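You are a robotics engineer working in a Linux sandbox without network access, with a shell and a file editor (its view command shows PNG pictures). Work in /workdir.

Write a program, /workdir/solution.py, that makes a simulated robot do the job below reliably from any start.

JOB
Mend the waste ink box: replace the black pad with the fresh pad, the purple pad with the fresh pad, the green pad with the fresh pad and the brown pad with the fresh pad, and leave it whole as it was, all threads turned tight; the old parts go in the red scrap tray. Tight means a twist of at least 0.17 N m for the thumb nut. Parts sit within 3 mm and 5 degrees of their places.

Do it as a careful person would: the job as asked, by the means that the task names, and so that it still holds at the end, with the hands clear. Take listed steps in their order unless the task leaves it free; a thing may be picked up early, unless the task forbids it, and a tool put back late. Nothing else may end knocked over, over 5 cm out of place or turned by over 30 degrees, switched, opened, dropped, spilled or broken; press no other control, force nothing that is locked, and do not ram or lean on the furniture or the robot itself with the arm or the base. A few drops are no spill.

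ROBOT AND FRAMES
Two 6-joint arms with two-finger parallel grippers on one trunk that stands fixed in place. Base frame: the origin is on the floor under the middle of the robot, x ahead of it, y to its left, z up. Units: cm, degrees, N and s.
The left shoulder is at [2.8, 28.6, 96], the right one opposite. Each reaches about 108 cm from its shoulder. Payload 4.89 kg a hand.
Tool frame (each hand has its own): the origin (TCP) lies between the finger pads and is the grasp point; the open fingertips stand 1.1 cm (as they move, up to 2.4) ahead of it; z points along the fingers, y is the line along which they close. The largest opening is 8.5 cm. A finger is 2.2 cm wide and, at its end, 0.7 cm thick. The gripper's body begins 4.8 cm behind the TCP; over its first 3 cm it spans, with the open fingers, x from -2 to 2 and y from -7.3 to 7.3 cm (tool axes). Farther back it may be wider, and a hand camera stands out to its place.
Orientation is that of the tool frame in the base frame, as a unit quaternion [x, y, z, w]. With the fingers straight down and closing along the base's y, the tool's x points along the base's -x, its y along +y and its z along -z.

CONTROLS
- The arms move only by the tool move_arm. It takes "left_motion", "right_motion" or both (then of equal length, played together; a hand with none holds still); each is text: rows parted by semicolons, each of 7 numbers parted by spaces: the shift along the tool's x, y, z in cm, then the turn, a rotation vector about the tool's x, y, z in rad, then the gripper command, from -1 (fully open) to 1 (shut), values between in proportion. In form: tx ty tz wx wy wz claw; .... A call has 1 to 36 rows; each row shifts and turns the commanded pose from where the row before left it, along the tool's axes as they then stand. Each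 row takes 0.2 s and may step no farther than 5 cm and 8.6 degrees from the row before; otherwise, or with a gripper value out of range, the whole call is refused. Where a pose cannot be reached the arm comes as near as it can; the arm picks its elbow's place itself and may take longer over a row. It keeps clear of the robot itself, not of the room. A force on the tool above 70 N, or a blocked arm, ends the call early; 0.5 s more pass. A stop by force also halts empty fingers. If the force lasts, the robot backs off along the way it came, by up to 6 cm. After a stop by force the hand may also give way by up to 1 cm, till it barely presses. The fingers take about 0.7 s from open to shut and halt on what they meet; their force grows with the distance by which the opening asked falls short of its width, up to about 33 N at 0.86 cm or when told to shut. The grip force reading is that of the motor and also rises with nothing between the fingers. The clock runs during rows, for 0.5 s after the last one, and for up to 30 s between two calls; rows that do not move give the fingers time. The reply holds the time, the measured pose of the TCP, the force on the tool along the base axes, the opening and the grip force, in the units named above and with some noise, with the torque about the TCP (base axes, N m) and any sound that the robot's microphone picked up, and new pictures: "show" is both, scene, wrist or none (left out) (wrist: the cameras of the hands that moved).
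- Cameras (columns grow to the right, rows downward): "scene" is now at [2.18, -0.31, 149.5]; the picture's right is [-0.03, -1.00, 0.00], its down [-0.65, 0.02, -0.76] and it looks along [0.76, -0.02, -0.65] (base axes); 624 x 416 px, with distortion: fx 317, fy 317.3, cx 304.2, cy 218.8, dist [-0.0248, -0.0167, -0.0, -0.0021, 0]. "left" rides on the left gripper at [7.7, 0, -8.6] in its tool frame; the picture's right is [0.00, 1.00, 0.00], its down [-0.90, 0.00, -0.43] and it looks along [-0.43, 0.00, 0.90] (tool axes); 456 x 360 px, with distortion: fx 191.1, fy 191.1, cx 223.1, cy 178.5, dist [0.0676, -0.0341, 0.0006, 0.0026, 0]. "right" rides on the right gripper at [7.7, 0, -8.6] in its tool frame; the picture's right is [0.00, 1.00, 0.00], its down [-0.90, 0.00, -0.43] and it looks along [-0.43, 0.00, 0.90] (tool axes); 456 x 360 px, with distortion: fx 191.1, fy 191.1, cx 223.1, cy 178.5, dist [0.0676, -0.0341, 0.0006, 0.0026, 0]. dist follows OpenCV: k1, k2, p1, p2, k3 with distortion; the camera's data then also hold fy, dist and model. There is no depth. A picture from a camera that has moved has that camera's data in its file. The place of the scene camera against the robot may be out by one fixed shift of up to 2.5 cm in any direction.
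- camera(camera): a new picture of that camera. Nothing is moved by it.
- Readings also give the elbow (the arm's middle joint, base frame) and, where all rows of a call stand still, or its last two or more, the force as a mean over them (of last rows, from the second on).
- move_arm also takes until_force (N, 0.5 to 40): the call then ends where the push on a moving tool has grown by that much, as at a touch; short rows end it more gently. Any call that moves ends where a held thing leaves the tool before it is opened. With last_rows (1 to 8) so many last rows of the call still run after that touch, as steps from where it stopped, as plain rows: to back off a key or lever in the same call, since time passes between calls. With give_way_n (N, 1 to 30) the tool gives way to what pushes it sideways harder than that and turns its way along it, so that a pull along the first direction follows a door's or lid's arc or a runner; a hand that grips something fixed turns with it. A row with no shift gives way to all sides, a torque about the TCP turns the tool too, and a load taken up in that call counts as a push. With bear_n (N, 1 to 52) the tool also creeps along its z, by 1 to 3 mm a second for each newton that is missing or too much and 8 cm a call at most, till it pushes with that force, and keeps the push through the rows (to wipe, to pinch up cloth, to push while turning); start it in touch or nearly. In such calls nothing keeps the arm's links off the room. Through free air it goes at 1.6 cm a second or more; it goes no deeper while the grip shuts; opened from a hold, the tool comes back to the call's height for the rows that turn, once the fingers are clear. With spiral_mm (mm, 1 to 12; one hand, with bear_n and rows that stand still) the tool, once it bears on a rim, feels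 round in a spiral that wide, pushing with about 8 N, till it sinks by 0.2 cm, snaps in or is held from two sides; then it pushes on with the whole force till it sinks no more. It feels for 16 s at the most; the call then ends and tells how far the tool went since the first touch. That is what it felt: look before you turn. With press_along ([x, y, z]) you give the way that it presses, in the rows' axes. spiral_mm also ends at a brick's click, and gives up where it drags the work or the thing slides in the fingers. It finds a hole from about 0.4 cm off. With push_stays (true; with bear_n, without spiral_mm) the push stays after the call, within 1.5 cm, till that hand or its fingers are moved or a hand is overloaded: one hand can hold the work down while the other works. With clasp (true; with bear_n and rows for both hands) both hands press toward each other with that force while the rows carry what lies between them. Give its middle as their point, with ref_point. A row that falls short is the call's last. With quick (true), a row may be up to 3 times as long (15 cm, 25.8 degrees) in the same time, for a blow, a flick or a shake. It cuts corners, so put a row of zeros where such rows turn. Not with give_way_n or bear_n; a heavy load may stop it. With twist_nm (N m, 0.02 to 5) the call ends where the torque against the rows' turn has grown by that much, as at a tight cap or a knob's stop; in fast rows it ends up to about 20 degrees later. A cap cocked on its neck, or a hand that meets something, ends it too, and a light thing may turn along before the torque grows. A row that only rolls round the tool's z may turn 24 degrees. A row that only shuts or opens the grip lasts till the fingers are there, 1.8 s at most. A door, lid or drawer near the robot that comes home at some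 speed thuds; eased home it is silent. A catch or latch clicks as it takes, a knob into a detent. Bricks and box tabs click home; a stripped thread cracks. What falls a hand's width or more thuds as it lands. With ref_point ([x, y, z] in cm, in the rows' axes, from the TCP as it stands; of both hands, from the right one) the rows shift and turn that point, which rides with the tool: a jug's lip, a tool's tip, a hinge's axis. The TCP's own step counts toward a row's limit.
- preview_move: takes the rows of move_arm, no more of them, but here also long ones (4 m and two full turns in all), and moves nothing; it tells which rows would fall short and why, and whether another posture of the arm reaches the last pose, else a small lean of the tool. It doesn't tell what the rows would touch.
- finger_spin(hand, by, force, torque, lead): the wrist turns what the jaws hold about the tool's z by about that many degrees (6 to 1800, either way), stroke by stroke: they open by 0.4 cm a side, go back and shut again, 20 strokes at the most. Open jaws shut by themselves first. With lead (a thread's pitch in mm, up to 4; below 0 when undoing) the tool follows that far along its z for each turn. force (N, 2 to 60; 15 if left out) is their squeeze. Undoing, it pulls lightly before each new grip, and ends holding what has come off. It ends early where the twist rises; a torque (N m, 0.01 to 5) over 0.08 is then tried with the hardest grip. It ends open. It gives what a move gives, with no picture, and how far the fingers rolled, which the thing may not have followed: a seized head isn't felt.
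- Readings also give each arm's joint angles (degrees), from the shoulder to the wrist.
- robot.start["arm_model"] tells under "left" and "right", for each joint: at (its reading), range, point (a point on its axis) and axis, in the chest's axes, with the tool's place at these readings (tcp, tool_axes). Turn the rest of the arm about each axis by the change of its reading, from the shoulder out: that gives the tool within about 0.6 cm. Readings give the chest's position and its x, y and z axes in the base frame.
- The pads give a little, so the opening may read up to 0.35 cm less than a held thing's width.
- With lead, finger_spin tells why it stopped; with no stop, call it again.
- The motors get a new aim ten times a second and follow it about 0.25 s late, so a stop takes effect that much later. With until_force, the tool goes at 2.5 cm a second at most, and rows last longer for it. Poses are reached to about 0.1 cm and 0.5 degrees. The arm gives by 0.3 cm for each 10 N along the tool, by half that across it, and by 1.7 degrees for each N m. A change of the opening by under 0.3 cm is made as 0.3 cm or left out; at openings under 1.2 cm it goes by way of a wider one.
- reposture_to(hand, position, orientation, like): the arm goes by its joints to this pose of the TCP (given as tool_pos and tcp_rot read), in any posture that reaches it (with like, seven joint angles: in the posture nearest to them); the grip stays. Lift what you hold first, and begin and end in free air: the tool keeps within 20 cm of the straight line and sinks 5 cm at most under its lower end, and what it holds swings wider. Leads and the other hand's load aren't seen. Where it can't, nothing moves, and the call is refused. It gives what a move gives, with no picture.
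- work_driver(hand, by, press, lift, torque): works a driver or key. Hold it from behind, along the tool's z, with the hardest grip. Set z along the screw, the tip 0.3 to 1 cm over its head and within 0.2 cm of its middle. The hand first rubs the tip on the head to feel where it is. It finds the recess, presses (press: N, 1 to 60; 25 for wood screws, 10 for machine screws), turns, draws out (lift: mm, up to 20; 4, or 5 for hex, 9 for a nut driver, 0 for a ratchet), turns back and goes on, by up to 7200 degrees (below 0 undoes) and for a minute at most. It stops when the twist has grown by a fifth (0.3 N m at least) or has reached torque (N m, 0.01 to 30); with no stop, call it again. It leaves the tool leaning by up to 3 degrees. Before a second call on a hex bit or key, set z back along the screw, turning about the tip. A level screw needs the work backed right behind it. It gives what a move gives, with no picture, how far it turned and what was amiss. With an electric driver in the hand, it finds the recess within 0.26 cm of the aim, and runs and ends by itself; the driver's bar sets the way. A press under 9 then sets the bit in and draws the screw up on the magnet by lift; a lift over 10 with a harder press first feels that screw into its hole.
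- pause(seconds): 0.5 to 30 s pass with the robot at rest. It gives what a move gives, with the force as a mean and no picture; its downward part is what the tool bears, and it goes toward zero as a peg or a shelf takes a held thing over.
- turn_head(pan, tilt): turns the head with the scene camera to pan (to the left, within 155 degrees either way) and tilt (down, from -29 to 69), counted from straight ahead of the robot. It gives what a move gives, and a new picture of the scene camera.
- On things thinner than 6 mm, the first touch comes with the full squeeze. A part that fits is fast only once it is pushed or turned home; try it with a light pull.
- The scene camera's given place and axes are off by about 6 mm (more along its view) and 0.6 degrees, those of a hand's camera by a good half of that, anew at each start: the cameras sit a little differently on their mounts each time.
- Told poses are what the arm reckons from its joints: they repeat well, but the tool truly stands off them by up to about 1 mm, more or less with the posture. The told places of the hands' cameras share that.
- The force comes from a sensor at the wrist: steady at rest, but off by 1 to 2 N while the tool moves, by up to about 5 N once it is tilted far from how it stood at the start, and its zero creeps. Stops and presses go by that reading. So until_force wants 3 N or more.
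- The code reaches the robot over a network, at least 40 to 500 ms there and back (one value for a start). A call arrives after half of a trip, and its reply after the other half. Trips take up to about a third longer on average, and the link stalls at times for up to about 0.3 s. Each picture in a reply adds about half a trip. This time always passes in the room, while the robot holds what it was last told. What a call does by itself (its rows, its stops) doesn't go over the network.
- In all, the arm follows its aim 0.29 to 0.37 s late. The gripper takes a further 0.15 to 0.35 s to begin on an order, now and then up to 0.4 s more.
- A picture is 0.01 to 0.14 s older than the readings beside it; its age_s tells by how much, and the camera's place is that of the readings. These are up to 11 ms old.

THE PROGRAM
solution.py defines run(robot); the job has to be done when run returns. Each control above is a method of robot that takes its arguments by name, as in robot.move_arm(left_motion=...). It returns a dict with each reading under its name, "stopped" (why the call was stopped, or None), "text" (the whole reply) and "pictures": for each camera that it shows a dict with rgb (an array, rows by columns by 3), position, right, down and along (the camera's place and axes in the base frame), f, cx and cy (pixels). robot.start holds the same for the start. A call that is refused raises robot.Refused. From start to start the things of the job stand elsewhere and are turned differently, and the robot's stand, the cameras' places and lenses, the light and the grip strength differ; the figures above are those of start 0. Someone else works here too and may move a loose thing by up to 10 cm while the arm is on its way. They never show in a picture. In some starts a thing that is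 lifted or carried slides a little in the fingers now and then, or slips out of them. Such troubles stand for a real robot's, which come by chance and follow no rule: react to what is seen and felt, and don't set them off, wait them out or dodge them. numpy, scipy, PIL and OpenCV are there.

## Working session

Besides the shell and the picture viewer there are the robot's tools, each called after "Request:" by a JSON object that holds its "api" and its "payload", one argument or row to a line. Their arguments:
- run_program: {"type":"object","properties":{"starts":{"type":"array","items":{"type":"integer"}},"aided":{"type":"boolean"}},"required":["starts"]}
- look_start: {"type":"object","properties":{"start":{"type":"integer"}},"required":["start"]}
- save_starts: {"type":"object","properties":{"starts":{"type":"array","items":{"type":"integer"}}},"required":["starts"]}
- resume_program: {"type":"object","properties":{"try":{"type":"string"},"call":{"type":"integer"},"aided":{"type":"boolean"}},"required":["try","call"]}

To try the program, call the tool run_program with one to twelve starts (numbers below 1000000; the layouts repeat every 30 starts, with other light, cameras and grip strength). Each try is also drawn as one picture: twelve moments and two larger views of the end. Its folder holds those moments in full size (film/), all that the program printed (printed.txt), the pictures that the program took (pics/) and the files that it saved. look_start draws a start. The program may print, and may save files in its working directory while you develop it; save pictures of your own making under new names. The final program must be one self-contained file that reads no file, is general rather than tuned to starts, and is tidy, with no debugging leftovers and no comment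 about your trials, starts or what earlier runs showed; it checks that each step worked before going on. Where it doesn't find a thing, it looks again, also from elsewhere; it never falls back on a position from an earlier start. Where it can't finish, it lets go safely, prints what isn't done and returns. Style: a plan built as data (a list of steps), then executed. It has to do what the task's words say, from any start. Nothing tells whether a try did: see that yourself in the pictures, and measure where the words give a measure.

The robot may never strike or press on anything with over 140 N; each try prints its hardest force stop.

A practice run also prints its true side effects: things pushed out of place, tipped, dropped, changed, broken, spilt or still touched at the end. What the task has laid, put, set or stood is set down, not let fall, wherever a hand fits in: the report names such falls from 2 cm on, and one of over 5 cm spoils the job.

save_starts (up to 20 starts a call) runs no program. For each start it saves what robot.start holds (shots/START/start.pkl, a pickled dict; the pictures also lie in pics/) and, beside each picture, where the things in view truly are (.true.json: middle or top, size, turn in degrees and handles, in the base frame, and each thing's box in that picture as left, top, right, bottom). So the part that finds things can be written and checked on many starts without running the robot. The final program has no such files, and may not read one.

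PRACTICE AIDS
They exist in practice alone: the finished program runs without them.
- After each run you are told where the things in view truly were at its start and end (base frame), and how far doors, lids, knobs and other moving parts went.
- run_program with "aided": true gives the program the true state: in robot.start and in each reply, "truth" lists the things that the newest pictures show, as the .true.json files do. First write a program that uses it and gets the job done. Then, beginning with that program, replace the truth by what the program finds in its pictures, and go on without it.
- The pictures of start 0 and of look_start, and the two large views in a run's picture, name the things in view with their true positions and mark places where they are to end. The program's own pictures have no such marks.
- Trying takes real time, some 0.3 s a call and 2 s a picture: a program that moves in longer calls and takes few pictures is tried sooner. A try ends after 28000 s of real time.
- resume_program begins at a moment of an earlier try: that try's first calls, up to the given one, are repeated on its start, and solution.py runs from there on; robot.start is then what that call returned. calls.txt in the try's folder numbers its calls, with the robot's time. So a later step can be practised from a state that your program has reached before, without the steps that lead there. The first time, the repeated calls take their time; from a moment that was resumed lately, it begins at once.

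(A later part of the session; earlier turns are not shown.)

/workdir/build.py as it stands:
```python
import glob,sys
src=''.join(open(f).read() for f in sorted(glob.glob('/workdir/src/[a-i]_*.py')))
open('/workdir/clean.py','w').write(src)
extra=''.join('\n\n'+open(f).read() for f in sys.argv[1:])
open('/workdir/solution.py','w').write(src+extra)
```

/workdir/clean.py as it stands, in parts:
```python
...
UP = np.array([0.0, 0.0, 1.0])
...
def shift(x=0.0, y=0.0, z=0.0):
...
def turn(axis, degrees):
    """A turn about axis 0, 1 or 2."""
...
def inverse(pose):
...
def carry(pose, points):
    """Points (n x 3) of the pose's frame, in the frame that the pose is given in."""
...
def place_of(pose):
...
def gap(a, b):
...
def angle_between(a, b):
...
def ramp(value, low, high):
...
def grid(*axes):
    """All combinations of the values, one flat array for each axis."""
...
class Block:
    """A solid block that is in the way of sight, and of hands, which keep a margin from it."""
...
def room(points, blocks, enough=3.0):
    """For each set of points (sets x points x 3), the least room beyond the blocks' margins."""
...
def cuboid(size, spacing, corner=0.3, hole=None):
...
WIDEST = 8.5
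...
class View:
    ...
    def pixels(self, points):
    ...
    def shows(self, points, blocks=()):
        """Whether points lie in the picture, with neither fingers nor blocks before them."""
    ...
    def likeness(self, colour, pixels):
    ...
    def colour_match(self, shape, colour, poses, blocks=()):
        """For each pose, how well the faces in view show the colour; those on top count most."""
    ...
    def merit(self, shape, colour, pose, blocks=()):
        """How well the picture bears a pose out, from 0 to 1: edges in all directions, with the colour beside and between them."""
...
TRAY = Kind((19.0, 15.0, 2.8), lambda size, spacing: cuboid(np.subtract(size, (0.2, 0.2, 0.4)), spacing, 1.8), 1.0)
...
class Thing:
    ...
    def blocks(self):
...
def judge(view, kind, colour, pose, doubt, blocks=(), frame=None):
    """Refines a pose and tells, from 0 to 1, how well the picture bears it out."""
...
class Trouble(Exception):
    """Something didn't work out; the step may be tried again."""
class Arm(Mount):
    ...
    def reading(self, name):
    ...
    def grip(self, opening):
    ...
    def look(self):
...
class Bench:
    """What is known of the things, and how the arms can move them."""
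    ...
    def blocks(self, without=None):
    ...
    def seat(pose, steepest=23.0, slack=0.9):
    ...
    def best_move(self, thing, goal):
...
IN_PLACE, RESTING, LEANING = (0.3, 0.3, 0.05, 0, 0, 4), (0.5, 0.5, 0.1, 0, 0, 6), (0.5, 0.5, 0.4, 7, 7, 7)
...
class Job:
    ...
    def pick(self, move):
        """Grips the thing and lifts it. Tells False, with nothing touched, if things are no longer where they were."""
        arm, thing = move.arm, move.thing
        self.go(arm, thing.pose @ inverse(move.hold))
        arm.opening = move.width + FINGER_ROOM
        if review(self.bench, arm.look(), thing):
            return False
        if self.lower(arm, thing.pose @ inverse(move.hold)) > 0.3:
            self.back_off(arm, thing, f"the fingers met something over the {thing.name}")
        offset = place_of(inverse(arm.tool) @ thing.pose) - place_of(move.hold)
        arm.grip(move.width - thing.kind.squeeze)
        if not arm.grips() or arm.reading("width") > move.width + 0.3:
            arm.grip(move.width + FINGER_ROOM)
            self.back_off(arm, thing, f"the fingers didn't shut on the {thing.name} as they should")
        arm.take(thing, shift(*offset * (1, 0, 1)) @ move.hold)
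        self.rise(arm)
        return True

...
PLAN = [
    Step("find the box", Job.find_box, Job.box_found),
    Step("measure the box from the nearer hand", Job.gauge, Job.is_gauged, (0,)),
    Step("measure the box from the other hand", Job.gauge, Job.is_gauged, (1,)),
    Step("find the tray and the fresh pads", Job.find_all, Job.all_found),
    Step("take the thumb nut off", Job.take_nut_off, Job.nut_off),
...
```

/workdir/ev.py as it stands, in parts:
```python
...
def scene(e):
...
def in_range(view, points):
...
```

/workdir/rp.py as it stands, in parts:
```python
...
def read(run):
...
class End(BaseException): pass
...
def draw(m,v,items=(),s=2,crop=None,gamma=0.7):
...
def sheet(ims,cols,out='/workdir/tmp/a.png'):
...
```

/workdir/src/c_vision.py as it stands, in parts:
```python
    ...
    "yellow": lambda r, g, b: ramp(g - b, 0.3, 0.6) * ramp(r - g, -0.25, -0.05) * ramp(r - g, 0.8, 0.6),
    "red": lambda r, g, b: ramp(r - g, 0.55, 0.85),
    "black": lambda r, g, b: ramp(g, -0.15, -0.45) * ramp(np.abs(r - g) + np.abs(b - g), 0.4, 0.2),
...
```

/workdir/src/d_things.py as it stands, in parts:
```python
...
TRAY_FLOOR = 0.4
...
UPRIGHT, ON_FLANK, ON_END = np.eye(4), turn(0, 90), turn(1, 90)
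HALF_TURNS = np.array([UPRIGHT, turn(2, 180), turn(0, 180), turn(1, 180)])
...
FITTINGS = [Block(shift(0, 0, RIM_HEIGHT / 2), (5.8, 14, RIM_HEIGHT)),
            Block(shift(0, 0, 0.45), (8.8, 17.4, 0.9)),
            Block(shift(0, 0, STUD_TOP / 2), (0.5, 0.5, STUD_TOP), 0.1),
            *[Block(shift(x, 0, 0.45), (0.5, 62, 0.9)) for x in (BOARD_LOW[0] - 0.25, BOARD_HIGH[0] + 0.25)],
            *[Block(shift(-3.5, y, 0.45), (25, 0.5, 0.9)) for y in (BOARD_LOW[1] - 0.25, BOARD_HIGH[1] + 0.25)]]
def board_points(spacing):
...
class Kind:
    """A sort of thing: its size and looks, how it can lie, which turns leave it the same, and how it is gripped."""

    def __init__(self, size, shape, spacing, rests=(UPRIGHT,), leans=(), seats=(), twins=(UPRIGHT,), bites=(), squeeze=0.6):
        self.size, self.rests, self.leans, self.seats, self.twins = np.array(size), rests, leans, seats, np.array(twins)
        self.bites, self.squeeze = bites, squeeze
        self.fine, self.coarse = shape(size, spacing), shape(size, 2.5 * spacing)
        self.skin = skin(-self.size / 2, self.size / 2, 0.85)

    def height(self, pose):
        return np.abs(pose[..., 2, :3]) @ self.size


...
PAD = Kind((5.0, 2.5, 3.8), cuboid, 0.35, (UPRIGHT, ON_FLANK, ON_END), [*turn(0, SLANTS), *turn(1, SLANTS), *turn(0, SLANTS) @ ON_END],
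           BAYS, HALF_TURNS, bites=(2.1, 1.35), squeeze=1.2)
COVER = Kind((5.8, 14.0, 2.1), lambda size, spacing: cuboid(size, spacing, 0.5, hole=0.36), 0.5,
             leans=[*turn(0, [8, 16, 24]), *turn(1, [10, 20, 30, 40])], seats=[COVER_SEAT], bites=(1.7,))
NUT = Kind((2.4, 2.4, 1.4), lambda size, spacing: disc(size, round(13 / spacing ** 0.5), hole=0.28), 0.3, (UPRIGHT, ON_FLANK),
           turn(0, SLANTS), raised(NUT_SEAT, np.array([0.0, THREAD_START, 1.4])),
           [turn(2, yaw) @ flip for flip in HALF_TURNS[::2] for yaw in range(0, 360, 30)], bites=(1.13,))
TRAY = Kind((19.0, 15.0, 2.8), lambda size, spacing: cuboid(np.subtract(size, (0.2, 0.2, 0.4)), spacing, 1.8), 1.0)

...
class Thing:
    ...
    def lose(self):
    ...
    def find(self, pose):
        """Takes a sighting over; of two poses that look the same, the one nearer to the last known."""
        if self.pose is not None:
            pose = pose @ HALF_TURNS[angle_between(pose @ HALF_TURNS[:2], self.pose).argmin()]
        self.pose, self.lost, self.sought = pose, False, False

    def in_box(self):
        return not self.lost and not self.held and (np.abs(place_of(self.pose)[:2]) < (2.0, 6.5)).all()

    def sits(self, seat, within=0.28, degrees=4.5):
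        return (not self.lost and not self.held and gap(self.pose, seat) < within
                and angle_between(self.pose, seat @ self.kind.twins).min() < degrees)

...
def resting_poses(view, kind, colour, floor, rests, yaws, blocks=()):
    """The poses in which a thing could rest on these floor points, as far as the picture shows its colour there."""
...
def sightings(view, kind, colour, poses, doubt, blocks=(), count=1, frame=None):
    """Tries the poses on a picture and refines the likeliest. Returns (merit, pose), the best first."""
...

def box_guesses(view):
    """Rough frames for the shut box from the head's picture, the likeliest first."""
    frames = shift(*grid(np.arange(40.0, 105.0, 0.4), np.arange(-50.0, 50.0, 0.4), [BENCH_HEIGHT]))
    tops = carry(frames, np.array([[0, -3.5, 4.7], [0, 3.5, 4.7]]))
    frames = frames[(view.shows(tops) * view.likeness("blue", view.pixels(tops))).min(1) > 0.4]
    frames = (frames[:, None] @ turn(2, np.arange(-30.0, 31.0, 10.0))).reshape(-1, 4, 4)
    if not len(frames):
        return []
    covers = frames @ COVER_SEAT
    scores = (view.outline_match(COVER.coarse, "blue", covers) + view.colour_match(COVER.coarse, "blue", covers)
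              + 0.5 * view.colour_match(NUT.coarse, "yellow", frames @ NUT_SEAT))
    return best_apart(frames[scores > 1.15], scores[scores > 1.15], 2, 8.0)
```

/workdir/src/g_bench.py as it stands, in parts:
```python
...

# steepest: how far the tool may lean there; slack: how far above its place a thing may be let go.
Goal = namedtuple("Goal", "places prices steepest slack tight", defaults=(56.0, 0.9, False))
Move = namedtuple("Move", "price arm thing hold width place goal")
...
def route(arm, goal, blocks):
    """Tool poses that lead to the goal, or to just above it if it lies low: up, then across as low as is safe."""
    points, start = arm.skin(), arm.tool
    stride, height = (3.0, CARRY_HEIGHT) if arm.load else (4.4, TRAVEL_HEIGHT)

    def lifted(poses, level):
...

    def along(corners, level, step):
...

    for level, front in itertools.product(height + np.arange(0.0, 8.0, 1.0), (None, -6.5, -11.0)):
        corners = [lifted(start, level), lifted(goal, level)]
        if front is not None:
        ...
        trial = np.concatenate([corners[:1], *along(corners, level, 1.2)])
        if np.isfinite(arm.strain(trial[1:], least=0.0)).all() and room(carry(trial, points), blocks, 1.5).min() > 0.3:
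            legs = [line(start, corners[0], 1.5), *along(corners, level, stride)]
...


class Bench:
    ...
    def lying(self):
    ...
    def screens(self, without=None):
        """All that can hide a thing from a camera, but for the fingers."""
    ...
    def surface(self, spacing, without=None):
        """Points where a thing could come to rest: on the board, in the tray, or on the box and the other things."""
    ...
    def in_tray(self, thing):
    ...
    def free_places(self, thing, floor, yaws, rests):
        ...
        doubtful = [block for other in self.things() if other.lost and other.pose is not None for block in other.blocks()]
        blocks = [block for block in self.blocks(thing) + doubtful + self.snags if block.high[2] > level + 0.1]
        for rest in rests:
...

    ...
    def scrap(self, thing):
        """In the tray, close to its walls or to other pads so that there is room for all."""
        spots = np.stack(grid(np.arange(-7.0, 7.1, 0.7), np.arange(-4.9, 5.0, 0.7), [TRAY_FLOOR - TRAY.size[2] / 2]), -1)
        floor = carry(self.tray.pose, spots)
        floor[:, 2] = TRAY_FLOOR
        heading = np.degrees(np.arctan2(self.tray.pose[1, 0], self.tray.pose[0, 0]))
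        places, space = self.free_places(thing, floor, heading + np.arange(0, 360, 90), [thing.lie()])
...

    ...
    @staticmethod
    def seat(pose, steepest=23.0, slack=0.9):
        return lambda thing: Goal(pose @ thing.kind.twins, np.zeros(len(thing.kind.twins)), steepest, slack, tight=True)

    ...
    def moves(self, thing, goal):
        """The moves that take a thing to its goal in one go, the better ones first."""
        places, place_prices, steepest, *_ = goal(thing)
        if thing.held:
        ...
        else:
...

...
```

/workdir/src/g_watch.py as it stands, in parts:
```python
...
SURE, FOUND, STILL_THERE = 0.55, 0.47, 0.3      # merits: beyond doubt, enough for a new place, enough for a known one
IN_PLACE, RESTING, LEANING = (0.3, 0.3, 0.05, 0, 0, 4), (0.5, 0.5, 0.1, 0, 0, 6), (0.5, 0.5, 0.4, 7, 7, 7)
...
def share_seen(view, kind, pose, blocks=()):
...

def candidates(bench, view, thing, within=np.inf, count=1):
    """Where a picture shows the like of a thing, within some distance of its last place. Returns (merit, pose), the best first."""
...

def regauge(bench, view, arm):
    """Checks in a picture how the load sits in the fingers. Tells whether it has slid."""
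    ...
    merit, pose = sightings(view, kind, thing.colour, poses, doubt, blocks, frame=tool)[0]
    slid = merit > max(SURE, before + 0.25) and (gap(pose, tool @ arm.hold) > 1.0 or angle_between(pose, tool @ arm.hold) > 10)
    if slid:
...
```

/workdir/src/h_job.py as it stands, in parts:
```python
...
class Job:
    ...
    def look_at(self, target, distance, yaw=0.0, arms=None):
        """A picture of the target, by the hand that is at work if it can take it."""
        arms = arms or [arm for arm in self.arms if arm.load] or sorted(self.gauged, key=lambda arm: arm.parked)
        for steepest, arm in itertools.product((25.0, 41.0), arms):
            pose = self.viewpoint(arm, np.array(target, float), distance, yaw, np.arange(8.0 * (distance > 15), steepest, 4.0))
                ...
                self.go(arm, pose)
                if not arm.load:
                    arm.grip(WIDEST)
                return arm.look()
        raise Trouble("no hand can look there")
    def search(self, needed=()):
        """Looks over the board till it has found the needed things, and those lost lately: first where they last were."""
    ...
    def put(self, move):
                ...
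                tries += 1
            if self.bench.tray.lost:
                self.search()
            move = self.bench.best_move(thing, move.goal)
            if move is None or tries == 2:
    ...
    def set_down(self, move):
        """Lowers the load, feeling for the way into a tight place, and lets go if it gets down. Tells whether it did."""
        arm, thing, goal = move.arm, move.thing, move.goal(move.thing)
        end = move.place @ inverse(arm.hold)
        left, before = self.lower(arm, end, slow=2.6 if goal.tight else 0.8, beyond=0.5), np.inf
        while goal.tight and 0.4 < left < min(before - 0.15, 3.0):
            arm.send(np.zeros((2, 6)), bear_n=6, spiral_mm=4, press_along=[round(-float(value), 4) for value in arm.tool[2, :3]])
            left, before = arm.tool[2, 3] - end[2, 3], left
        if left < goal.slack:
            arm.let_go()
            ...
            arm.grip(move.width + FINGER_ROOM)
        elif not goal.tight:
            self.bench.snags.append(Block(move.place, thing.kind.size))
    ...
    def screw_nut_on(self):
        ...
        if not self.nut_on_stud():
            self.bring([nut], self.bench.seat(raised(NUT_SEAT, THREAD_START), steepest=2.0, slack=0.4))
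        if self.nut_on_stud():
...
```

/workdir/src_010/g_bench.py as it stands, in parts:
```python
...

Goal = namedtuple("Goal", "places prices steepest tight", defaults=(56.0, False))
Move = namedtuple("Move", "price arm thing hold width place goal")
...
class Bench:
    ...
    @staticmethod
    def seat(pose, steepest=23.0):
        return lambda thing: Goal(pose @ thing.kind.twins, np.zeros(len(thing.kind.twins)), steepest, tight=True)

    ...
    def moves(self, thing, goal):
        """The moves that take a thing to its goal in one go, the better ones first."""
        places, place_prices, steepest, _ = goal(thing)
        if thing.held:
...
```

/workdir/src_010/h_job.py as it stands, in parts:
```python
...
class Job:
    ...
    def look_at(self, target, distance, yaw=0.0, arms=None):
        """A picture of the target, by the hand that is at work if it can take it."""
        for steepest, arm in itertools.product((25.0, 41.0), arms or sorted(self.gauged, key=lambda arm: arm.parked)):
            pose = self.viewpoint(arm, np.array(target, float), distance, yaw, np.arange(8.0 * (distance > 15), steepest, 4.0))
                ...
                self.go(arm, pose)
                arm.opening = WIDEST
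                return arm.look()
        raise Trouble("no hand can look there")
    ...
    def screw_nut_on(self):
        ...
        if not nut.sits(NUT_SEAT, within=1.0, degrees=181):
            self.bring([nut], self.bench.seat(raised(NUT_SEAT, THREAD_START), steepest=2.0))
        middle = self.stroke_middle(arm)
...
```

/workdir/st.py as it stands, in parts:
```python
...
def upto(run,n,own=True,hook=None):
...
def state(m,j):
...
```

```bash
cd /workdir && cat > ds2.py <<'EOF'
# pictures of a run with the truth, with the calibration taken from a replay of the run's beginning
import rp,sys,pickle,numpy as np
from st import upto
NAMES={'fresh pad':'white','box cover':'blue','thumb nut':'yellow','scrap tray':'red',**{c+' pad':c for c in('black','purple','green','brown')}}
def go(run):
    def hook(m,rb,job):
        def stop(s): raise rp.End()
        m.Job.find_all=stop
        m.PLAN[3]=m.PLAN[3]._replace(action=stop)
    m,j,rb=upto(run,200,hook=hook); log=rp.read(run); out=[]
    for n in range(rb.n+1,len(log)):
        r=log[n][2]
        for side,p in r.get('pictures',{}).items():
            arm=[a for a in j.arms if a.side==side][0]; arm.readings.update(r)
            out.append(dict(run=run,n=n,pic=p,frame=arm.frame,fix=arm.fix,tool=arm.tool,width=arm.reading('width'),load=None,loaded=arm.reading('grasp_force')>2,hold=None,
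                truth=[(NAMES[t['name']],t['centre'],t['yaw'],t['tilt'],t['size']) for t in r['truth'] if t['name'] in NAMES]))
    pickle.dump(out[:60],open(f'/workdir/tmp/ds_{run}.pkl','wb')); print(run,len(out),np.round(j.arms[0].frame[:3,3],2),np.round(j.arms[1].frame[:3,3],2))
from multiprocessing import Pool
if __name__=='__main__': Pool(2).map(go,sys.argv[1:],1)
EOF
python3 ds2.py $(ls runs | grep 013_) && python3 - <<'EOF'
import rp,clean
from ev import *
ims=[]
for run,n in(('013_start4',42),('013_start6',42),('013_start6',246),('013_start11',203)):
    e=[e for e in pickle.load(open(f'tmp/ds_{run}.pkl','rb')) if e['n']==n][0]
    v,B,things,load,extra=scene(e); t=[t for t in things if t.kind is TRAY][0]
    print(run,n,place_of(t.pose).round(2),v.merit(TRAY.fine,'red',t.pose),judge(v,TRAY,'red',t.pose,IN_PLACE,B.blocks(t))[0])
    ims.append(rp.draw(clean,v,[(TRAY.fine,t.pose,B.blocks(t))]))
rp.sheet(ims,2)
EOF
```

```text
013_start10 8 [86.82 -8.07 74.56] [86.78 -7.91 74.56]
013_start13 8 [86.65 -7.97 74.51] [86.64 -8.08 74.51]
013_start15 8 [81.64 -7.99 74.6 ] [81.69 -8.03 74.6 ]
013_start17 8 [81.62  1.91 74.57] [81.7   1.92 74.57]
013_start4 12 [ 76.63 -12.95  74.53] [ 76.69 -13.01  74.53]
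013_start6 40 [86.63 -3.14 74.58] [86.64 -3.07 74.58]
013_start11 45 [81.77 -2.99 74.51] [81.73 -3.05 74.51]
013_start12 39 [76.7   6.96 74.56] [76.7   7.   74.56]
013_start14 8 [76.72  6.96 74.58] [76.61  7.05 74.58]
013_start2 8 [86.83  2.   74.57] [86.89  2.02 74.57]
013_start5 39 [86.65 -3.05 74.52] [86.69 -3.   74.52]
013_start9 160 [86.66  1.94 74.57] [86.59  2.04 74.57]
013_start4 42 [ -3.62 -20.97   1.47] 0.3443512666655595 0.4647980823384899
013_start6 42 [ -3.47 -20.92   1.42] 0.25295228540301323 0.5110920475117536
013_start6 246 [ -3.3  -20.88   1.42] 0.4621550712903592 0.5390379974034204
013_start11 203 [ -3.54 -21.01   1.49] 0.2600195452443451 0.27574269914204097
```

View /workdir/tmp/a.png

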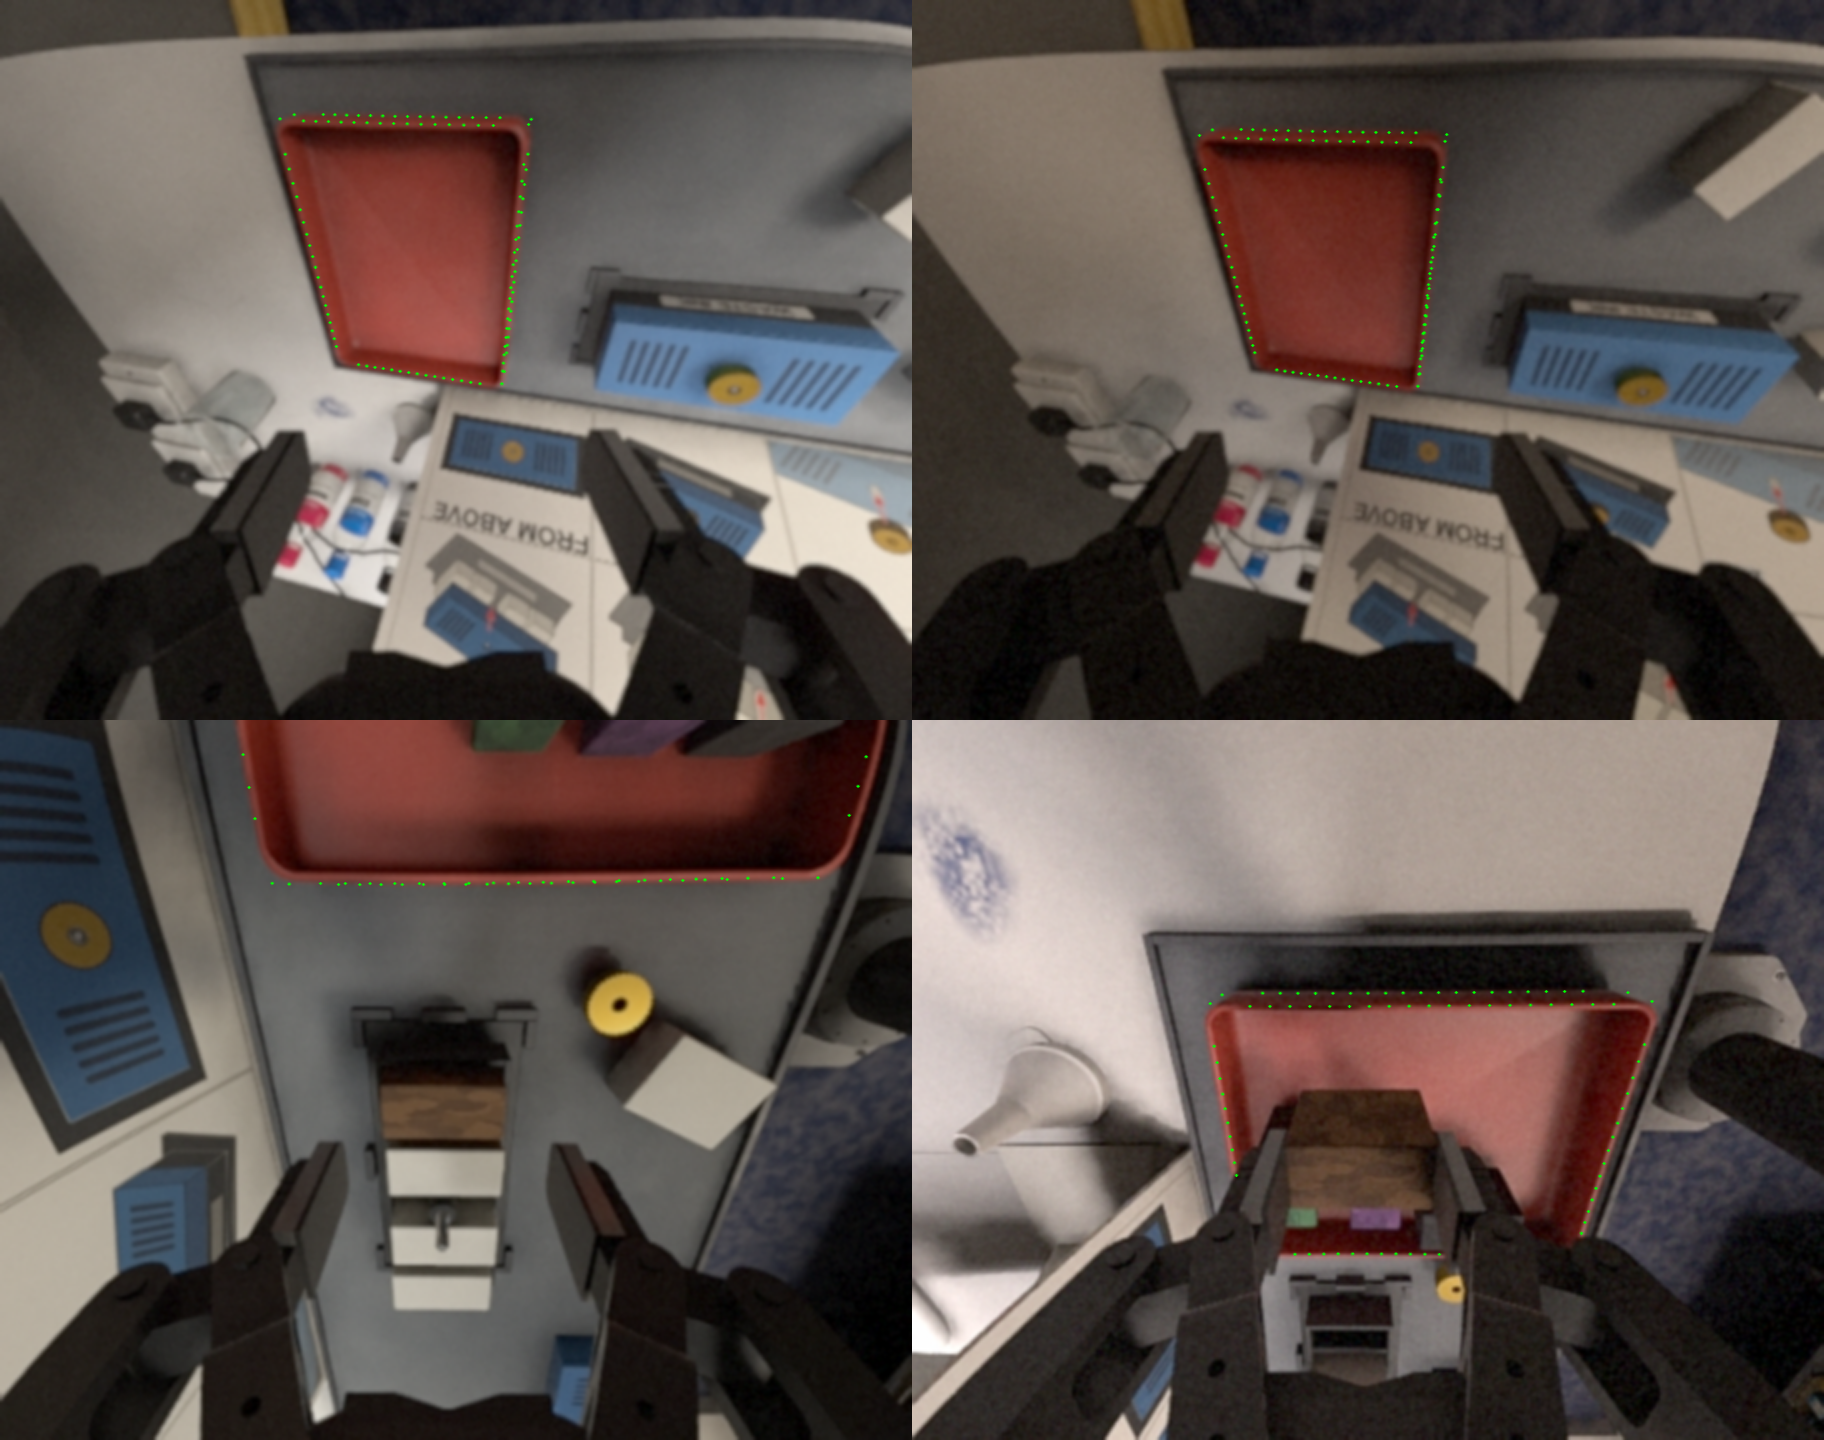

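```bash
cd /workdir && python3 - <<'EOF'
def sub(path, old, new):
    s=open(path).read(); assert s.count(old)==1,(path,old,s.count(old)); open(path,'w').write(s.replace(old,new))
p='src/d_things.py'
sub(p,'''TRAY = Kind((19.0, 15.0, 2.8), lambda size, spacing: cuboid(np.subtract(size, (0.2, 0.2, 0.4)), spacing, 1.8), 1.0)''','''TRAY = Kind((19.0, 15.0, 2.8), cuboid, 1.0)''')
sub(p,'''def box_guesses(view):''','''def tray_match(view, poses, blocks=()):
    """For each pose and each side of the tray: how well red lies just within the rim and not just outside it, and the share in view."""
    sides = turn(2, [0, 90, 180, 270]) @ shift(x=TRAY.size[[0, 1, 0, 1]] / 2, z=TRAY.size[2] / 2)
    along, off = grid(np.linspace(-5.5, 5.5, 8), [0.3, 0.7, 1.4])
    within, outside, below = (carry(poses[..., None, :, :] @ sides, np.stack(np.broadcast_arrays(x, along, z), -1))
                              for x, z in ((-off, -0.2), (off, -0.2), (off, -TRAY.size[2])))
    red = [view.likeness("red", view.pixels(points)) for points in (within, outside, below)]
    seen = view.shows(within, blocks) & view.shows(outside, blocks) & view.shows(below, blocks)
    return (red[0] * (1 - np.minimum(red[1], red[2])) * seen).sum(-1) / (seen.sum(-1) + 1e-9), seen.mean(-1)


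def tray_sighting(view, blocks):
    """The tray's pose, if the picture shows all four of its sides; else None."""
    poses = (shift(*(board_points(1.5) + UP * TRAY.size[2] / 2).T)[:, None] @ turn(2, np.arange(-90, 90, 10))).reshape(-1, 4, 4)
    for step in (0.6, 0.3, 0.12, 0.0):
        match, seen = tray_match(view, poses, blocks if step < 0.6 else ())
        best = (match * ramp(seen, 0.0, 0.3)).sum(-1).argmax()
        x, y, yaw = grid(*[np.arange(-3, 4) * step] * 3)
        pose, poses = poses[best], poses[best] @ shift(x, y) @ turn(2, 5 * yaw)
    return pose if match[best].min() > 0.55 and seen[best].min() > 0.3 else None


def box_guesses(view):''')
EOF
python3 build.py && cat > ev9.py <<'EOF'
import rp,clean,time
from ev import *
def one(e):
    v,B,things,load,extra=scene(e); T=[t for t in things if t.kind is TRAY]
    if e.get('loaded'): extra=[Block(e['tool']@shift(z=1.0),(6,6,6))]
    t0=time.time(); s=tray_sighting(v,B.blocks(T[0] if T else None)+extra) if e['n']%2 or v.pose[2,3]>22 else None; dt=time.time()-t0
    if not T: return dict(e=(e['run'],e['n']),ghost=s is not None)
    t=T[0]; bl=B.blocks(t)+extra
    def worst(p):
        m,se=tray_match(v,p,bl); return m[se>0.4].min(initial=1.0)
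    return dict(e=(e['run'],e['n']),high=v.pose[2,3]>22 and abs(v.pose[1,3]+19)<8,rng=bool(in_range(v,place_of(t.pose))),w=worst(t.pose),w2=min(worst(shift(a,b)@t.pose) for a in(-.3,.3) for b in(-.3,.3)),moved=[worst(shift(*d)@t.pose) for d in((2,0),(-2,0),(0,2),(0,-2))],err=None if s is None else (gap(s,t.pose),angle_between(s,t.pose@HALF_TURNS).min()),dt=dt)
if __name__=='__main__':
    from multiprocessing import Pool
    D=[e for f in sorted(glob.glob('tmp/ds_01*.pkl')) for e in pickle.load(open(f,'rb'))]
    R=Pool(2).map(one,D,1); pickle.dump(R,open('tmp/ev9.pkl','wb'))
    print('ghosts',[r['e'] for r in R if r.get('ghost')]); R=[r for r in R if 'w' in r]
    q=lambda a:np.round(np.percentile(a,[0,2,10,50,90,100]),2).tolist()
    S=[r for r in R if r['rng']]
    print(len(S),'worst',q([r['w'] for r in S]),'off .3',q([r['w2'] for r in S]),'moved',q([r['moved'] for r in S]),[(r['e'],round(r['w'],2)) for r in S if r['w2']<.25][:20])
    print('high',[(r['e'][0][4:],r['e'][1],r['err'] and np.round(r['err'],2).tolist()) for r in R if r['high']])
    print('err',q([r['err'][0] for r in R if r['err']]),q([r['err'][1] for r in R if r['err']]),sum(bool(r['err']) for r in R),max(r['dt'] for r in R))
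EOF
export OMP_NUM_THREADS=1 OPENBLAS_NUM_THREADS=1; time python3 ev9.py
```

```text
ghosts []
334 worst [0.09, 0.63, 0.81, 0.99, 1.0, 1.0] off .3 [0.04, 0.42, 0.56, 0.67, 1.0, 1.0] moved [0.0, 0.0, 0.0, 0.14, 1.0, 1.0] [(('010_start7', 187), np.float64(0.93)), (('013_start11', 203), np.float64(0.09))]
high [('start10', 42, [0.19, 1.03]), ('start11', 42, [0.15, 0.43]), ('start11', 207, None), ('start11', 342, [0.21, 0.5]), ('start12', 42, [0.13, 0.34]), ('start12', 321, [0.12, 0.67]), ('start14', 42, [0.07, 0.67]), ('start15', 42, [0.25, 0.86]), ('start17', 42, [0.19, 1.04]), ('start2', 42, [0.27, 0.48]), ('start4', 42, [0.34, 0.93]), ('start5', 42, [0.31, 0.28]), ('start5', 321, [0.11, 0.32]), ('start6', 42, [0.38, 0.66]), ('start6', 252, [0.28, 0.25]), ('start9', 42, [0.15, 0.84])]
err [0.07, 0.1, 0.13, 0.21, 0.28, 0.38] [0.05, 0.1, 0.26, 0.61, 1.57, 2.11] 49 1.5823395252227783
real	3m30.284s
user	6m18.554s
sys	0m33.080s
```

```bash
cd /workdir && sed -i 's|"red": lambda r, g, b: ramp(r - g, 0.55, 0.85),|"red": lambda r, g, b: ramp(r - g - np.abs(g - b), 0.15, 0.45),|' src/c_vision.py && python3 build.py && sed -i "s/if e\['n'\]%2 or v.pose\[2,3\]>22 else None/if e['n']%8==1 or v.pose[2,3]>22 else None/" ev9.py && export OMP_NUM_THREADS=1 OPENBLAS_NUM_THREADS=1; time python3 ev9.py
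```

```text
ghosts []
334 worst [0.25, 0.57, 0.64, 0.95, 1.0, 1.0] off .3 [0.3, 0.34, 0.4, 0.62, 1.0, 1.0] moved [0.0, 0.0, 0.0, 0.0, 1.0, 1.0] []
high [('start10', 42, [0.39, 0.43]), ('start11', 42, [0.17, 0.17]), ('start11', 207, None), ('start11', 342, [0.18, 0.2]), ('start12', 42, [0.09, 0.04]), ('start12', 321, [0.07, 0.07]), ('start14', 42, [0.07, 0.67]), ('start15', 42, [0.28, 0.26]), ('start17', 42, [0.25, 0.44]), ('start2', 42, [0.27, 0.12]), ('start4', 42, [0.34, 0.33]), ('start5', 42, [0.31, 0.88]), ('start5', 321, [0.1, 0.02]), ('start6', 42, [0.38, 0.06]), ('start6', 252, [0.2, 0.05]), ('start9', 42, [0.07, 0.24])]
err [0.07, 0.07, 0.08, 0.22, 0.36, 0.39] [0.02, 0.03, 0.05, 0.25, 0.65, 1.06] 22 1.5470929145812988
real	1m33.997s
user	2m49.713s
sys	0m12.571s
```

```bash
cd /workdir && cat > tmp/a.py <<'EOF'
from st import *
def hook(m,rb,job):
    def stop(s,things,goal):
        if things[0].colour=='blue' and rb.n>200: raise rp.End()
        return nm(s,things,goal)
    nm=m.Bench.next_move; m.Bench.next_move=stop
m,j,rb=upto('013_start9',230,hook=hook); state(m,j)
B=j.bench; print(B.best_move(B.cover,B.seat(m.COVER_SEAT)) is not None)
for p in B.fresh: p.pose=min(m.BAYS,key=lambda b:m.gap(b,p.pose))
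print(B.best_move(B.cover,B.seat(m.COVER_SEAT)) is not None)
EOF
python3 - < tmp/a.py
```

```text
  red   ([-3.35, -21.14, 1.48], [-0.1, 0.0, 0.0])
  blue   ([-10.75, 10.25, 1.05], [-0.2, 0.0, 0.0])
  yellow   ([-7.01, -8.86, 0.71], [-0.0, 0.0, 0.0])
  white   ([-0.07, 2.25, 2.3], [-0.3, 0.0, 0.0])
  white   ([0.11, -5.34, 2.28], [-0.3, 0.0, 0.0])
  white   ([-0.17, -2.1, 2.28], [-179.7, 0.0, 0.0])
  white   ([-0.12, 5.4, 2.29], [-0.2, 0.0, 0.0])
  black   ([-9.75, -19.79, 2.26], [90.2, 0.0, 0.0])
  purple   ([-6.3, -19.81, 2.27], [89.4, 0.0, 0.0])
  green   ([-2.74, -19.78, 2.26], [-90.0, 0.0, 0.0])
  brown   ([0.78, -19.83, 2.28], [-90.0, 0.0, 0.0])
False
True
```

```bash
cd /workdir && python3 - <<'EOF'
def sub(path, old, new):
    s=open(path).read(); assert s.count(old)==1,(path,old,s.count(old)); open(path,'w').write(s.replace(old,new))
p='src/d_things.py'
sub(p,'''twins=(UPRIGHT,), bites=(), squeeze=0.6):''','''twins=(UPRIGHT,), bites=(), squeeze=0.6, slack=0.0):''')
sub(p,'''    """A sort of thing: its size and looks, how it can lie, which turns leave it the same, and how it is gripped."""
''','''    """A sort of thing, with its size and looks.

    rests, leans, seats: how it can lie flat, how propped against something, and where in the box.
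    twins: the turns that leave it the same.
    bites, squeeze: how far down its sides the fingers reach, and by how much they shut under its width.
    slack: how far above a seat the hand may be stopped though the thing is in it, having slid in the fingers."""
''')
sub(p,'''        self.bites, self.squeeze = bites, squeeze''','''        self.bites, self.squeeze, self.slack = bites, squeeze, slack''')
sub(p,'''squeeze=1.2)''','''squeeze=1.2, slack=1.4)''')
sub(p,'''bites=(1.7,))''','''bites=(1.7,), slack=0.9)''')
sub(p,'''bites=(1.13,))''','''bites=(1.13,), slack=0.4)''')
sub(p,'''        """Takes a sighting over; of two poses that look the same, the one nearer to the last known."""''',
'''        """Takes a sighting over: of two poses that look the same the one nearer to the last known, and the seat if it is in one."""''')
sub(p,'''        self.pose, self.lost, self.sought = pose, False, False
''','''        self.pose, self.lost, self.sought = pose, False, False
        for seat in filter(self.sits, self.kind.seats):
            self.pose = seat @ self.kind.twins[angle_between(pose, seat @ self.kind.twins).argmin()]
''')
sub(p,'''    def sits(self, seat, within=0.28, degrees=4.5):
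        return (not self.lost and not self.held and gap(self.pose, seat) < within
                and angle_between(self.pose, seat @ self.kind.twins).min() < degrees)''','''    def sits(self, seat):
        """Whether the thing is in the seat; the walls of a seat leave less play than a picture does."""
        return (not self.lost and not self.held and gap(self.pose, seat) < 0.4
                and angle_between(self.pose, seat @ self.kind.twins).min() < 5.0)''')
p='src/g_bench.py'
sub(p,'''# steepest: how far the tool may lean there; slack: how far above its place a thing may be let go.
Goal = namedtuple("Goal", "places prices steepest slack tight", defaults=(56.0, 0.9, False))''','''Goal = namedtuple("Goal", "places prices steepest tight", defaults=(56.0, False))''')
sub(p,'''    def seat(pose, steepest=23.0, slack=0.9):''','''    def seat(pose, steepest=23.0):''')
sub(p,"steepest, slack, tight=True","steepest, tight=True")
sub(p,"steepest, *_ = goal(thing)","steepest, _ = goal(thing)")
sub(p,"block.high[2] > level + 0.1]","block.high[2] > level + 0.25]")
sub(p,'''    for level, front in itertools.product(height + np.arange(0.0, 8.0, 1.0), (None, -6.5, -11.0)):''',
'''    def swept(poses):
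        """The points of the hand and its load, and of the load where it would hang after sliding in the fingers."""
        sunk = [carry(poses @ arm.hold, arm.load.kind.skin) - UP * 0.55 * max(arm.load.kind.bites)] if arm.load else []
        return np.concatenate([carry(poses, points), *sunk], 1)

    for level, front in itertools.product(height + np.arange(0.0, 8.0, 0.55), (None, -6.5, -11.0)):''')
sub(p,"room(carry(trial, points), blocks, 1.5)","room(swept(trial), blocks, 1.5)")
sub(p,'''        spots = np.stack(grid(np.arange(-7.0, 7.1, 0.7)''','''        if self.tray.lost:
            raise Trouble("the scrap tray is no longer where it was")
        spots = np.stack(grid(np.arange(-7.0, 7.1, 0.7)''')
sub(p,'''        floor[:, 2] = TRAY_FLOOR
''','')
p='src/h_job.py'
sub(p,'''        arms = arms or [arm for arm in self.arms if arm.load] or sorted(self.gauged, key=lambda arm: arm.parked)
        for steepest, arm in itertools.product((25.0, 41.0), arms):''','''        for steepest, arm in itertools.product((25.0, 41.0), arms or sorted(self.gauged, key=lambda arm: arm.parked)):''')
sub(p,'''                if not arm.load:
                    arm.grip(WIDEST)
''','''                arm.opening = WIDEST
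''')
sub(p,'''            if self.bench.tray.lost:
                self.search()
''','')
sub(p,'''        arm, thing, goal = move.arm, move.thing, move.goal(move.thing)
''','''        arm, thing, tight = move.arm, move.thing, move.goal(move.thing).tight
''')
sub(p,"slow=2.6 if goal.tight else 0.8","slow=2.8 if tight else 1.2")
sub(p,"while goal.tight and 0.4 < left < min(before - 0.15, 3.0):","while tight and 0.4 < left < min(before - 0.15, 3.6):")
sub(p,"if left < goal.slack:","if left < (thing.kind.slack if tight else 1.8):")
sub(p,"elif not goal.tight:","elif not tight:")
sub(p,", steepest=2.0, slack=0.4)",", steepest=2.0)")
p='src/g_watch.py'
s=open(p).read()
a=s.index('def candidates('); b=s.index('def regauge(')
s=s[:a]+'''def best_sighting(bench, view, thing, within=np.inf):
    """Where a picture best shows the like of a thing, within some distance of its last place. Returns (merit, pose)."""
    kind, colour, blocks = thing.kind, thing.colour, bench.screens(thing)
    others = [other for other in bench.lying() if other is not thing]
    solids = FITTINGS[:1] + [block for other in others for block in other.blocks()]

    def near(points, distance):
        close = thing.pose is None or np.linalg.norm((points - place_of(thing.pose))[:, :2], axis=1) < distance
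        return points[in_range(view, points) & close]

    def standing(floor, rests, yaws, doubt):
        poses = resting_poses(view, kind, colour, floor, rests, yaws, blocks)
        return [(merit, pose) for merit, pose in sightings(view, kind, colour, poses, doubt, blocks)
                if share_seen(view, kind, pose) > 0.7 and room(carry(pose, kind.skin * 0.6)[None], solids)[0] > -0.3]

    # Lying on top of something, or propped against it, is less likely and needs a better match.
    flat = standing(near(bench.surface(0.3, thing), within), kind.rests, np.arange(0, 180, min(9.0, 60 / kind.size.max())), RESTING)
    found = [(0.0, None)] + [(merit - 0.15 * (pose[2, 3] - kind.height(pose) / 2 > 1.0), pose) for merit, pose in flat]
    found += [judge(view, kind, colour, seat, IN_PLACE, blocks) for seat in kind.seats
              if thing.pose is not None and len(near(place_of(seat)[None], within)) and not any(other.sits(seat) for other in others)]
    if thing.lost and thing.pose is not None and max(merit for merit, _ in found) < SURE:
        floor = near(np.unique(np.vstack([board_points(0.5), bench.surface(0.5, thing)]), axis=0), 7.0)
        found += [(merit - 0.08, pose) for merit, pose in standing(floor, kind.leans, np.arange(0, 360, 15.0), LEANING)]
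    return max(found, key=lambda sighting: sighting[0])


def recheck(bench, view, thing, exactly):
    """Checks in a picture whether a thing is still in its place. Tells whether it has moved or gone."""
    kind, blocks = thing.kind, bench.screens(thing)
    merit, pose = judge(view, kind, thing.colour, thing.pose, IN_PLACE, blocks)
    if merit < SURE:
        nearby = best_sighting(bench, view, thing, within=3.5)
        if nearby[0] > max(FOUND, merit + 0.12):
            merit, pose = nearby
    if merit > STILL_THERE:
        strayed = gap(pose, thing.pose) > 0.6 or (kind is not NUT and angle_between(pose, thing.pose @ HALF_TURNS).min() > 10)
        if exactly or strayed:
            thing.find(pose)
        return strayed
    own, red = (view.colour_match(kind.fine, colour, thing.pose, blocks) for colour in (thing.colour, "red"))
    if kind is not PAD or (red > 0.5 if bench.in_tray(thing) else own < 0.5):
        thing.lose()
    return thing.lost


def watch_tray(bench, view):
    """Checks the tray's place in a picture, and seeks it if it is lost; what lay in it goes along. Tells whether anything has changed."""
    tray, blocks, was_lost = bench.tray, bench.screens(bench.tray), bench.tray.lost
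    if not tray.lost and in_range(view, place_of(tray.pose)):
        match, seen = tray_match(view, tray.pose, blocks)
        if (match[seen > 0.4] < 0.12).any():
            tray.lose()
    pose = tray_sighting(view, blocks) if tray.lost else None
    if pose is None:
        return tray.lost != was_lost
    before, contents = tray.pose, [pad for pad in bench.old.values() if bench.in_tray(pad)]
    tray.find(pose)
    for pad in contents if contents and gap(before, pose) > 1.0 else []:
        pad.pose = tray.pose @ inverse(before) @ pad.pose
    return True


def review(bench, view, target=None):
    """Checks the target and the loose things that a picture should show, and seeks lost ones. Tells whether anything has changed."""
    changed = watch_tray(bench, view)
    for thing in bench.lying():
        shown = in_range(view, place_of(thing.pose)) and share_seen(view, thing.kind, thing.pose, bench.screens(thing)) > 0.7
        if thing is not bench.tray and not thing.stuck and (thing is target or (shown and not thing.in_box())):
            changed |= recheck(bench, view, thing, exactly=thing is target)
    lost = [thing for thing in bench.things() if thing.lost and thing is not bench.tray]
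    for thing in lost:
        merit, pose = best_sighting(bench, view, thing)
        if merit > FOUND:
            alike = [other for other in lost if other.lost and other.colour == thing.colour]
            min(alike, key=lambda it: np.inf if it.pose is None else gap(it.pose, pose)).find(pose)
            changed = True
    return changed


'''+s[b:]
s=s.replace("gap(pose, tool @ arm.hold) > 1.0","gap(pose, tool @ arm.hold) > 0.8")
open(p,'w').write(s)
EOF
python3 build.py && (python3 mock.py "range(0,15)" & python3 mock.py "range(15,30)"; wait) 2>&1 | grep -c -v -E "FAIL|CHECK|Error"
```

```text
30
```

```bash
cd /workdir && python3 - <<'EOF'
def sub(path, old, new):
    s=open(path).read(); assert s.count(old)==1,(path,old,s.count(old)); open(path,'w').write(s.replace(old,new))
p='src/g_watch.py'
s=open(p).read()
a=s.index('def recheck('); b=s.index('def regauge(')
s=s[:a]+'''def strayed(thing, pose):
    """Whether a pose differs from the thing's known one by more than pictures do."""
    return gap(pose, thing.pose) > 0.6 or angle_between(pose, thing.pose @ thing.kind.twins).min() > (20 if thing.kind is NUT else 8)


def recheck(bench, view, thing, exactly):
    """Checks in a picture whether a thing is still in its place."""
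    kind, blocks = thing.kind, bench.screens(thing)
    merit, pose = judge(view, kind, thing.colour, thing.pose, IN_PLACE, blocks)
    if merit < SURE:
        nearby = best_sighting(bench, view, thing, within=3.5)
        if nearby[0] > max(FOUND, merit + 0.12):
            merit, pose = nearby
    own, red = (view.colour_match(kind.fine, colour, thing.pose, blocks) for colour in (thing.colour, "red"))
    if merit > STILL_THERE:
        if exactly or strayed(thing, pose):
            thing.find(pose)
    elif kind is not PAD or (red > 0.5 if bench.in_tray(thing) else own < 0.5):
        thing.lose()


def watch_tray(bench, view):
    """Checks the tray's place in a picture, and seeks it if it is lost; what lay in it has gone along."""
    tray, blocks = bench.tray, bench.screens(bench.tray)
    if not tray.lost and in_range(view, place_of(tray.pose)):
        match, seen = tray_match(view, tray.pose, blocks)
        if (match[seen > 0.4] < 0.12).any():
            tray.lose()
    pose = tray_sighting(view, blocks) if tray.lost else None
    if pose is not None:
        before, contents = tray.pose, [pad for pad in bench.old.values() if bench.in_tray(pad)]
        tray.find(pose)
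        if contents and strayed(tray, before):
            for pad in contents:
                pad.pose = tray.pose @ inverse(before) @ pad.pose


def review(bench, view, target=None):
    """Checks the target and the loose things that a picture should show, and seeks lost ones. Tells whether any is in a new place."""
    before = {thing: thing.pose for thing in bench.things() if thing.pose is not None}
    watch_tray(bench, view)
    for thing in bench.lying():
        shown = in_range(view, place_of(thing.pose)) and share_seen(view, thing.kind, thing.pose, bench.screens(thing)) > 0.7
        if thing is not bench.tray and not thing.stuck and (thing is target or (shown and not thing.in_box())):
            recheck(bench, view, thing, exactly=thing is target)
    lost = [thing for thing in bench.things() if thing.lost and thing is not bench.tray]
    for thing in lost:
        merit, pose = best_sighting(bench, view, thing)
        if merit > FOUND:
            alike = [other for other in lost if other.lost and other.colour == thing.colour]
            min(alike, key=lambda it: np.inf if it.pose is None else gap(it.pose, pose)).find(pose)
    return any(strayed(thing, pose) for thing, pose in before.items())


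'''+s[b:]
open(p,'w').write(s)
sub('src/h_job.py','''        if review(self.bench, arm.look(), thing):
            return False''','''        if review(self.bench, arm.look(), thing) or thing.lost:
            return False''')
EOF
python3 build.py && python3 -m pyflakes clean.py 2>/dev/null; python3 - <<'EOF'
# offline: the first sightings of the logged starts with the present code
import rp,clean,time
from ev import *
for run in ('013_start4','013_start13'):
    D=pickle.load(open(f'tmp/ds_{run}.pkl','rb')); B=Bench([]); t0=time.time()
    for e in D[:3]:
        v,_,things,_,_=scene(e); review(B,v)
    print(run,[None if t.lost else place_of(t.pose).round(1).tolist() for t in B.things()],time.time()-t0)
EOF
python3 build.py spy.py
```

```text
013_start4 [[-3.4, -21.2, 1.4], [0.0, 0.0, 3.6], [0.0, 0.0, 5.4], [1.0, 14.4, 1.9], [-4.3, 22.7, 1.9], [-11.6, 26.6, 1.8], [-10.9, 5.2, 1.8]] 29.226314544677734
013_start13 [[-3.3, -21.2, 1.4], [0.0, 0.0, 3.6], [0.0, 0.0, 5.4], [-4.5, 16.0, 1.8], [0.7, 23.8, 1.9], [-7.4, 3.0, 1.8], [-14.0, 25.2, 1.9]] 28.51126217842102
```

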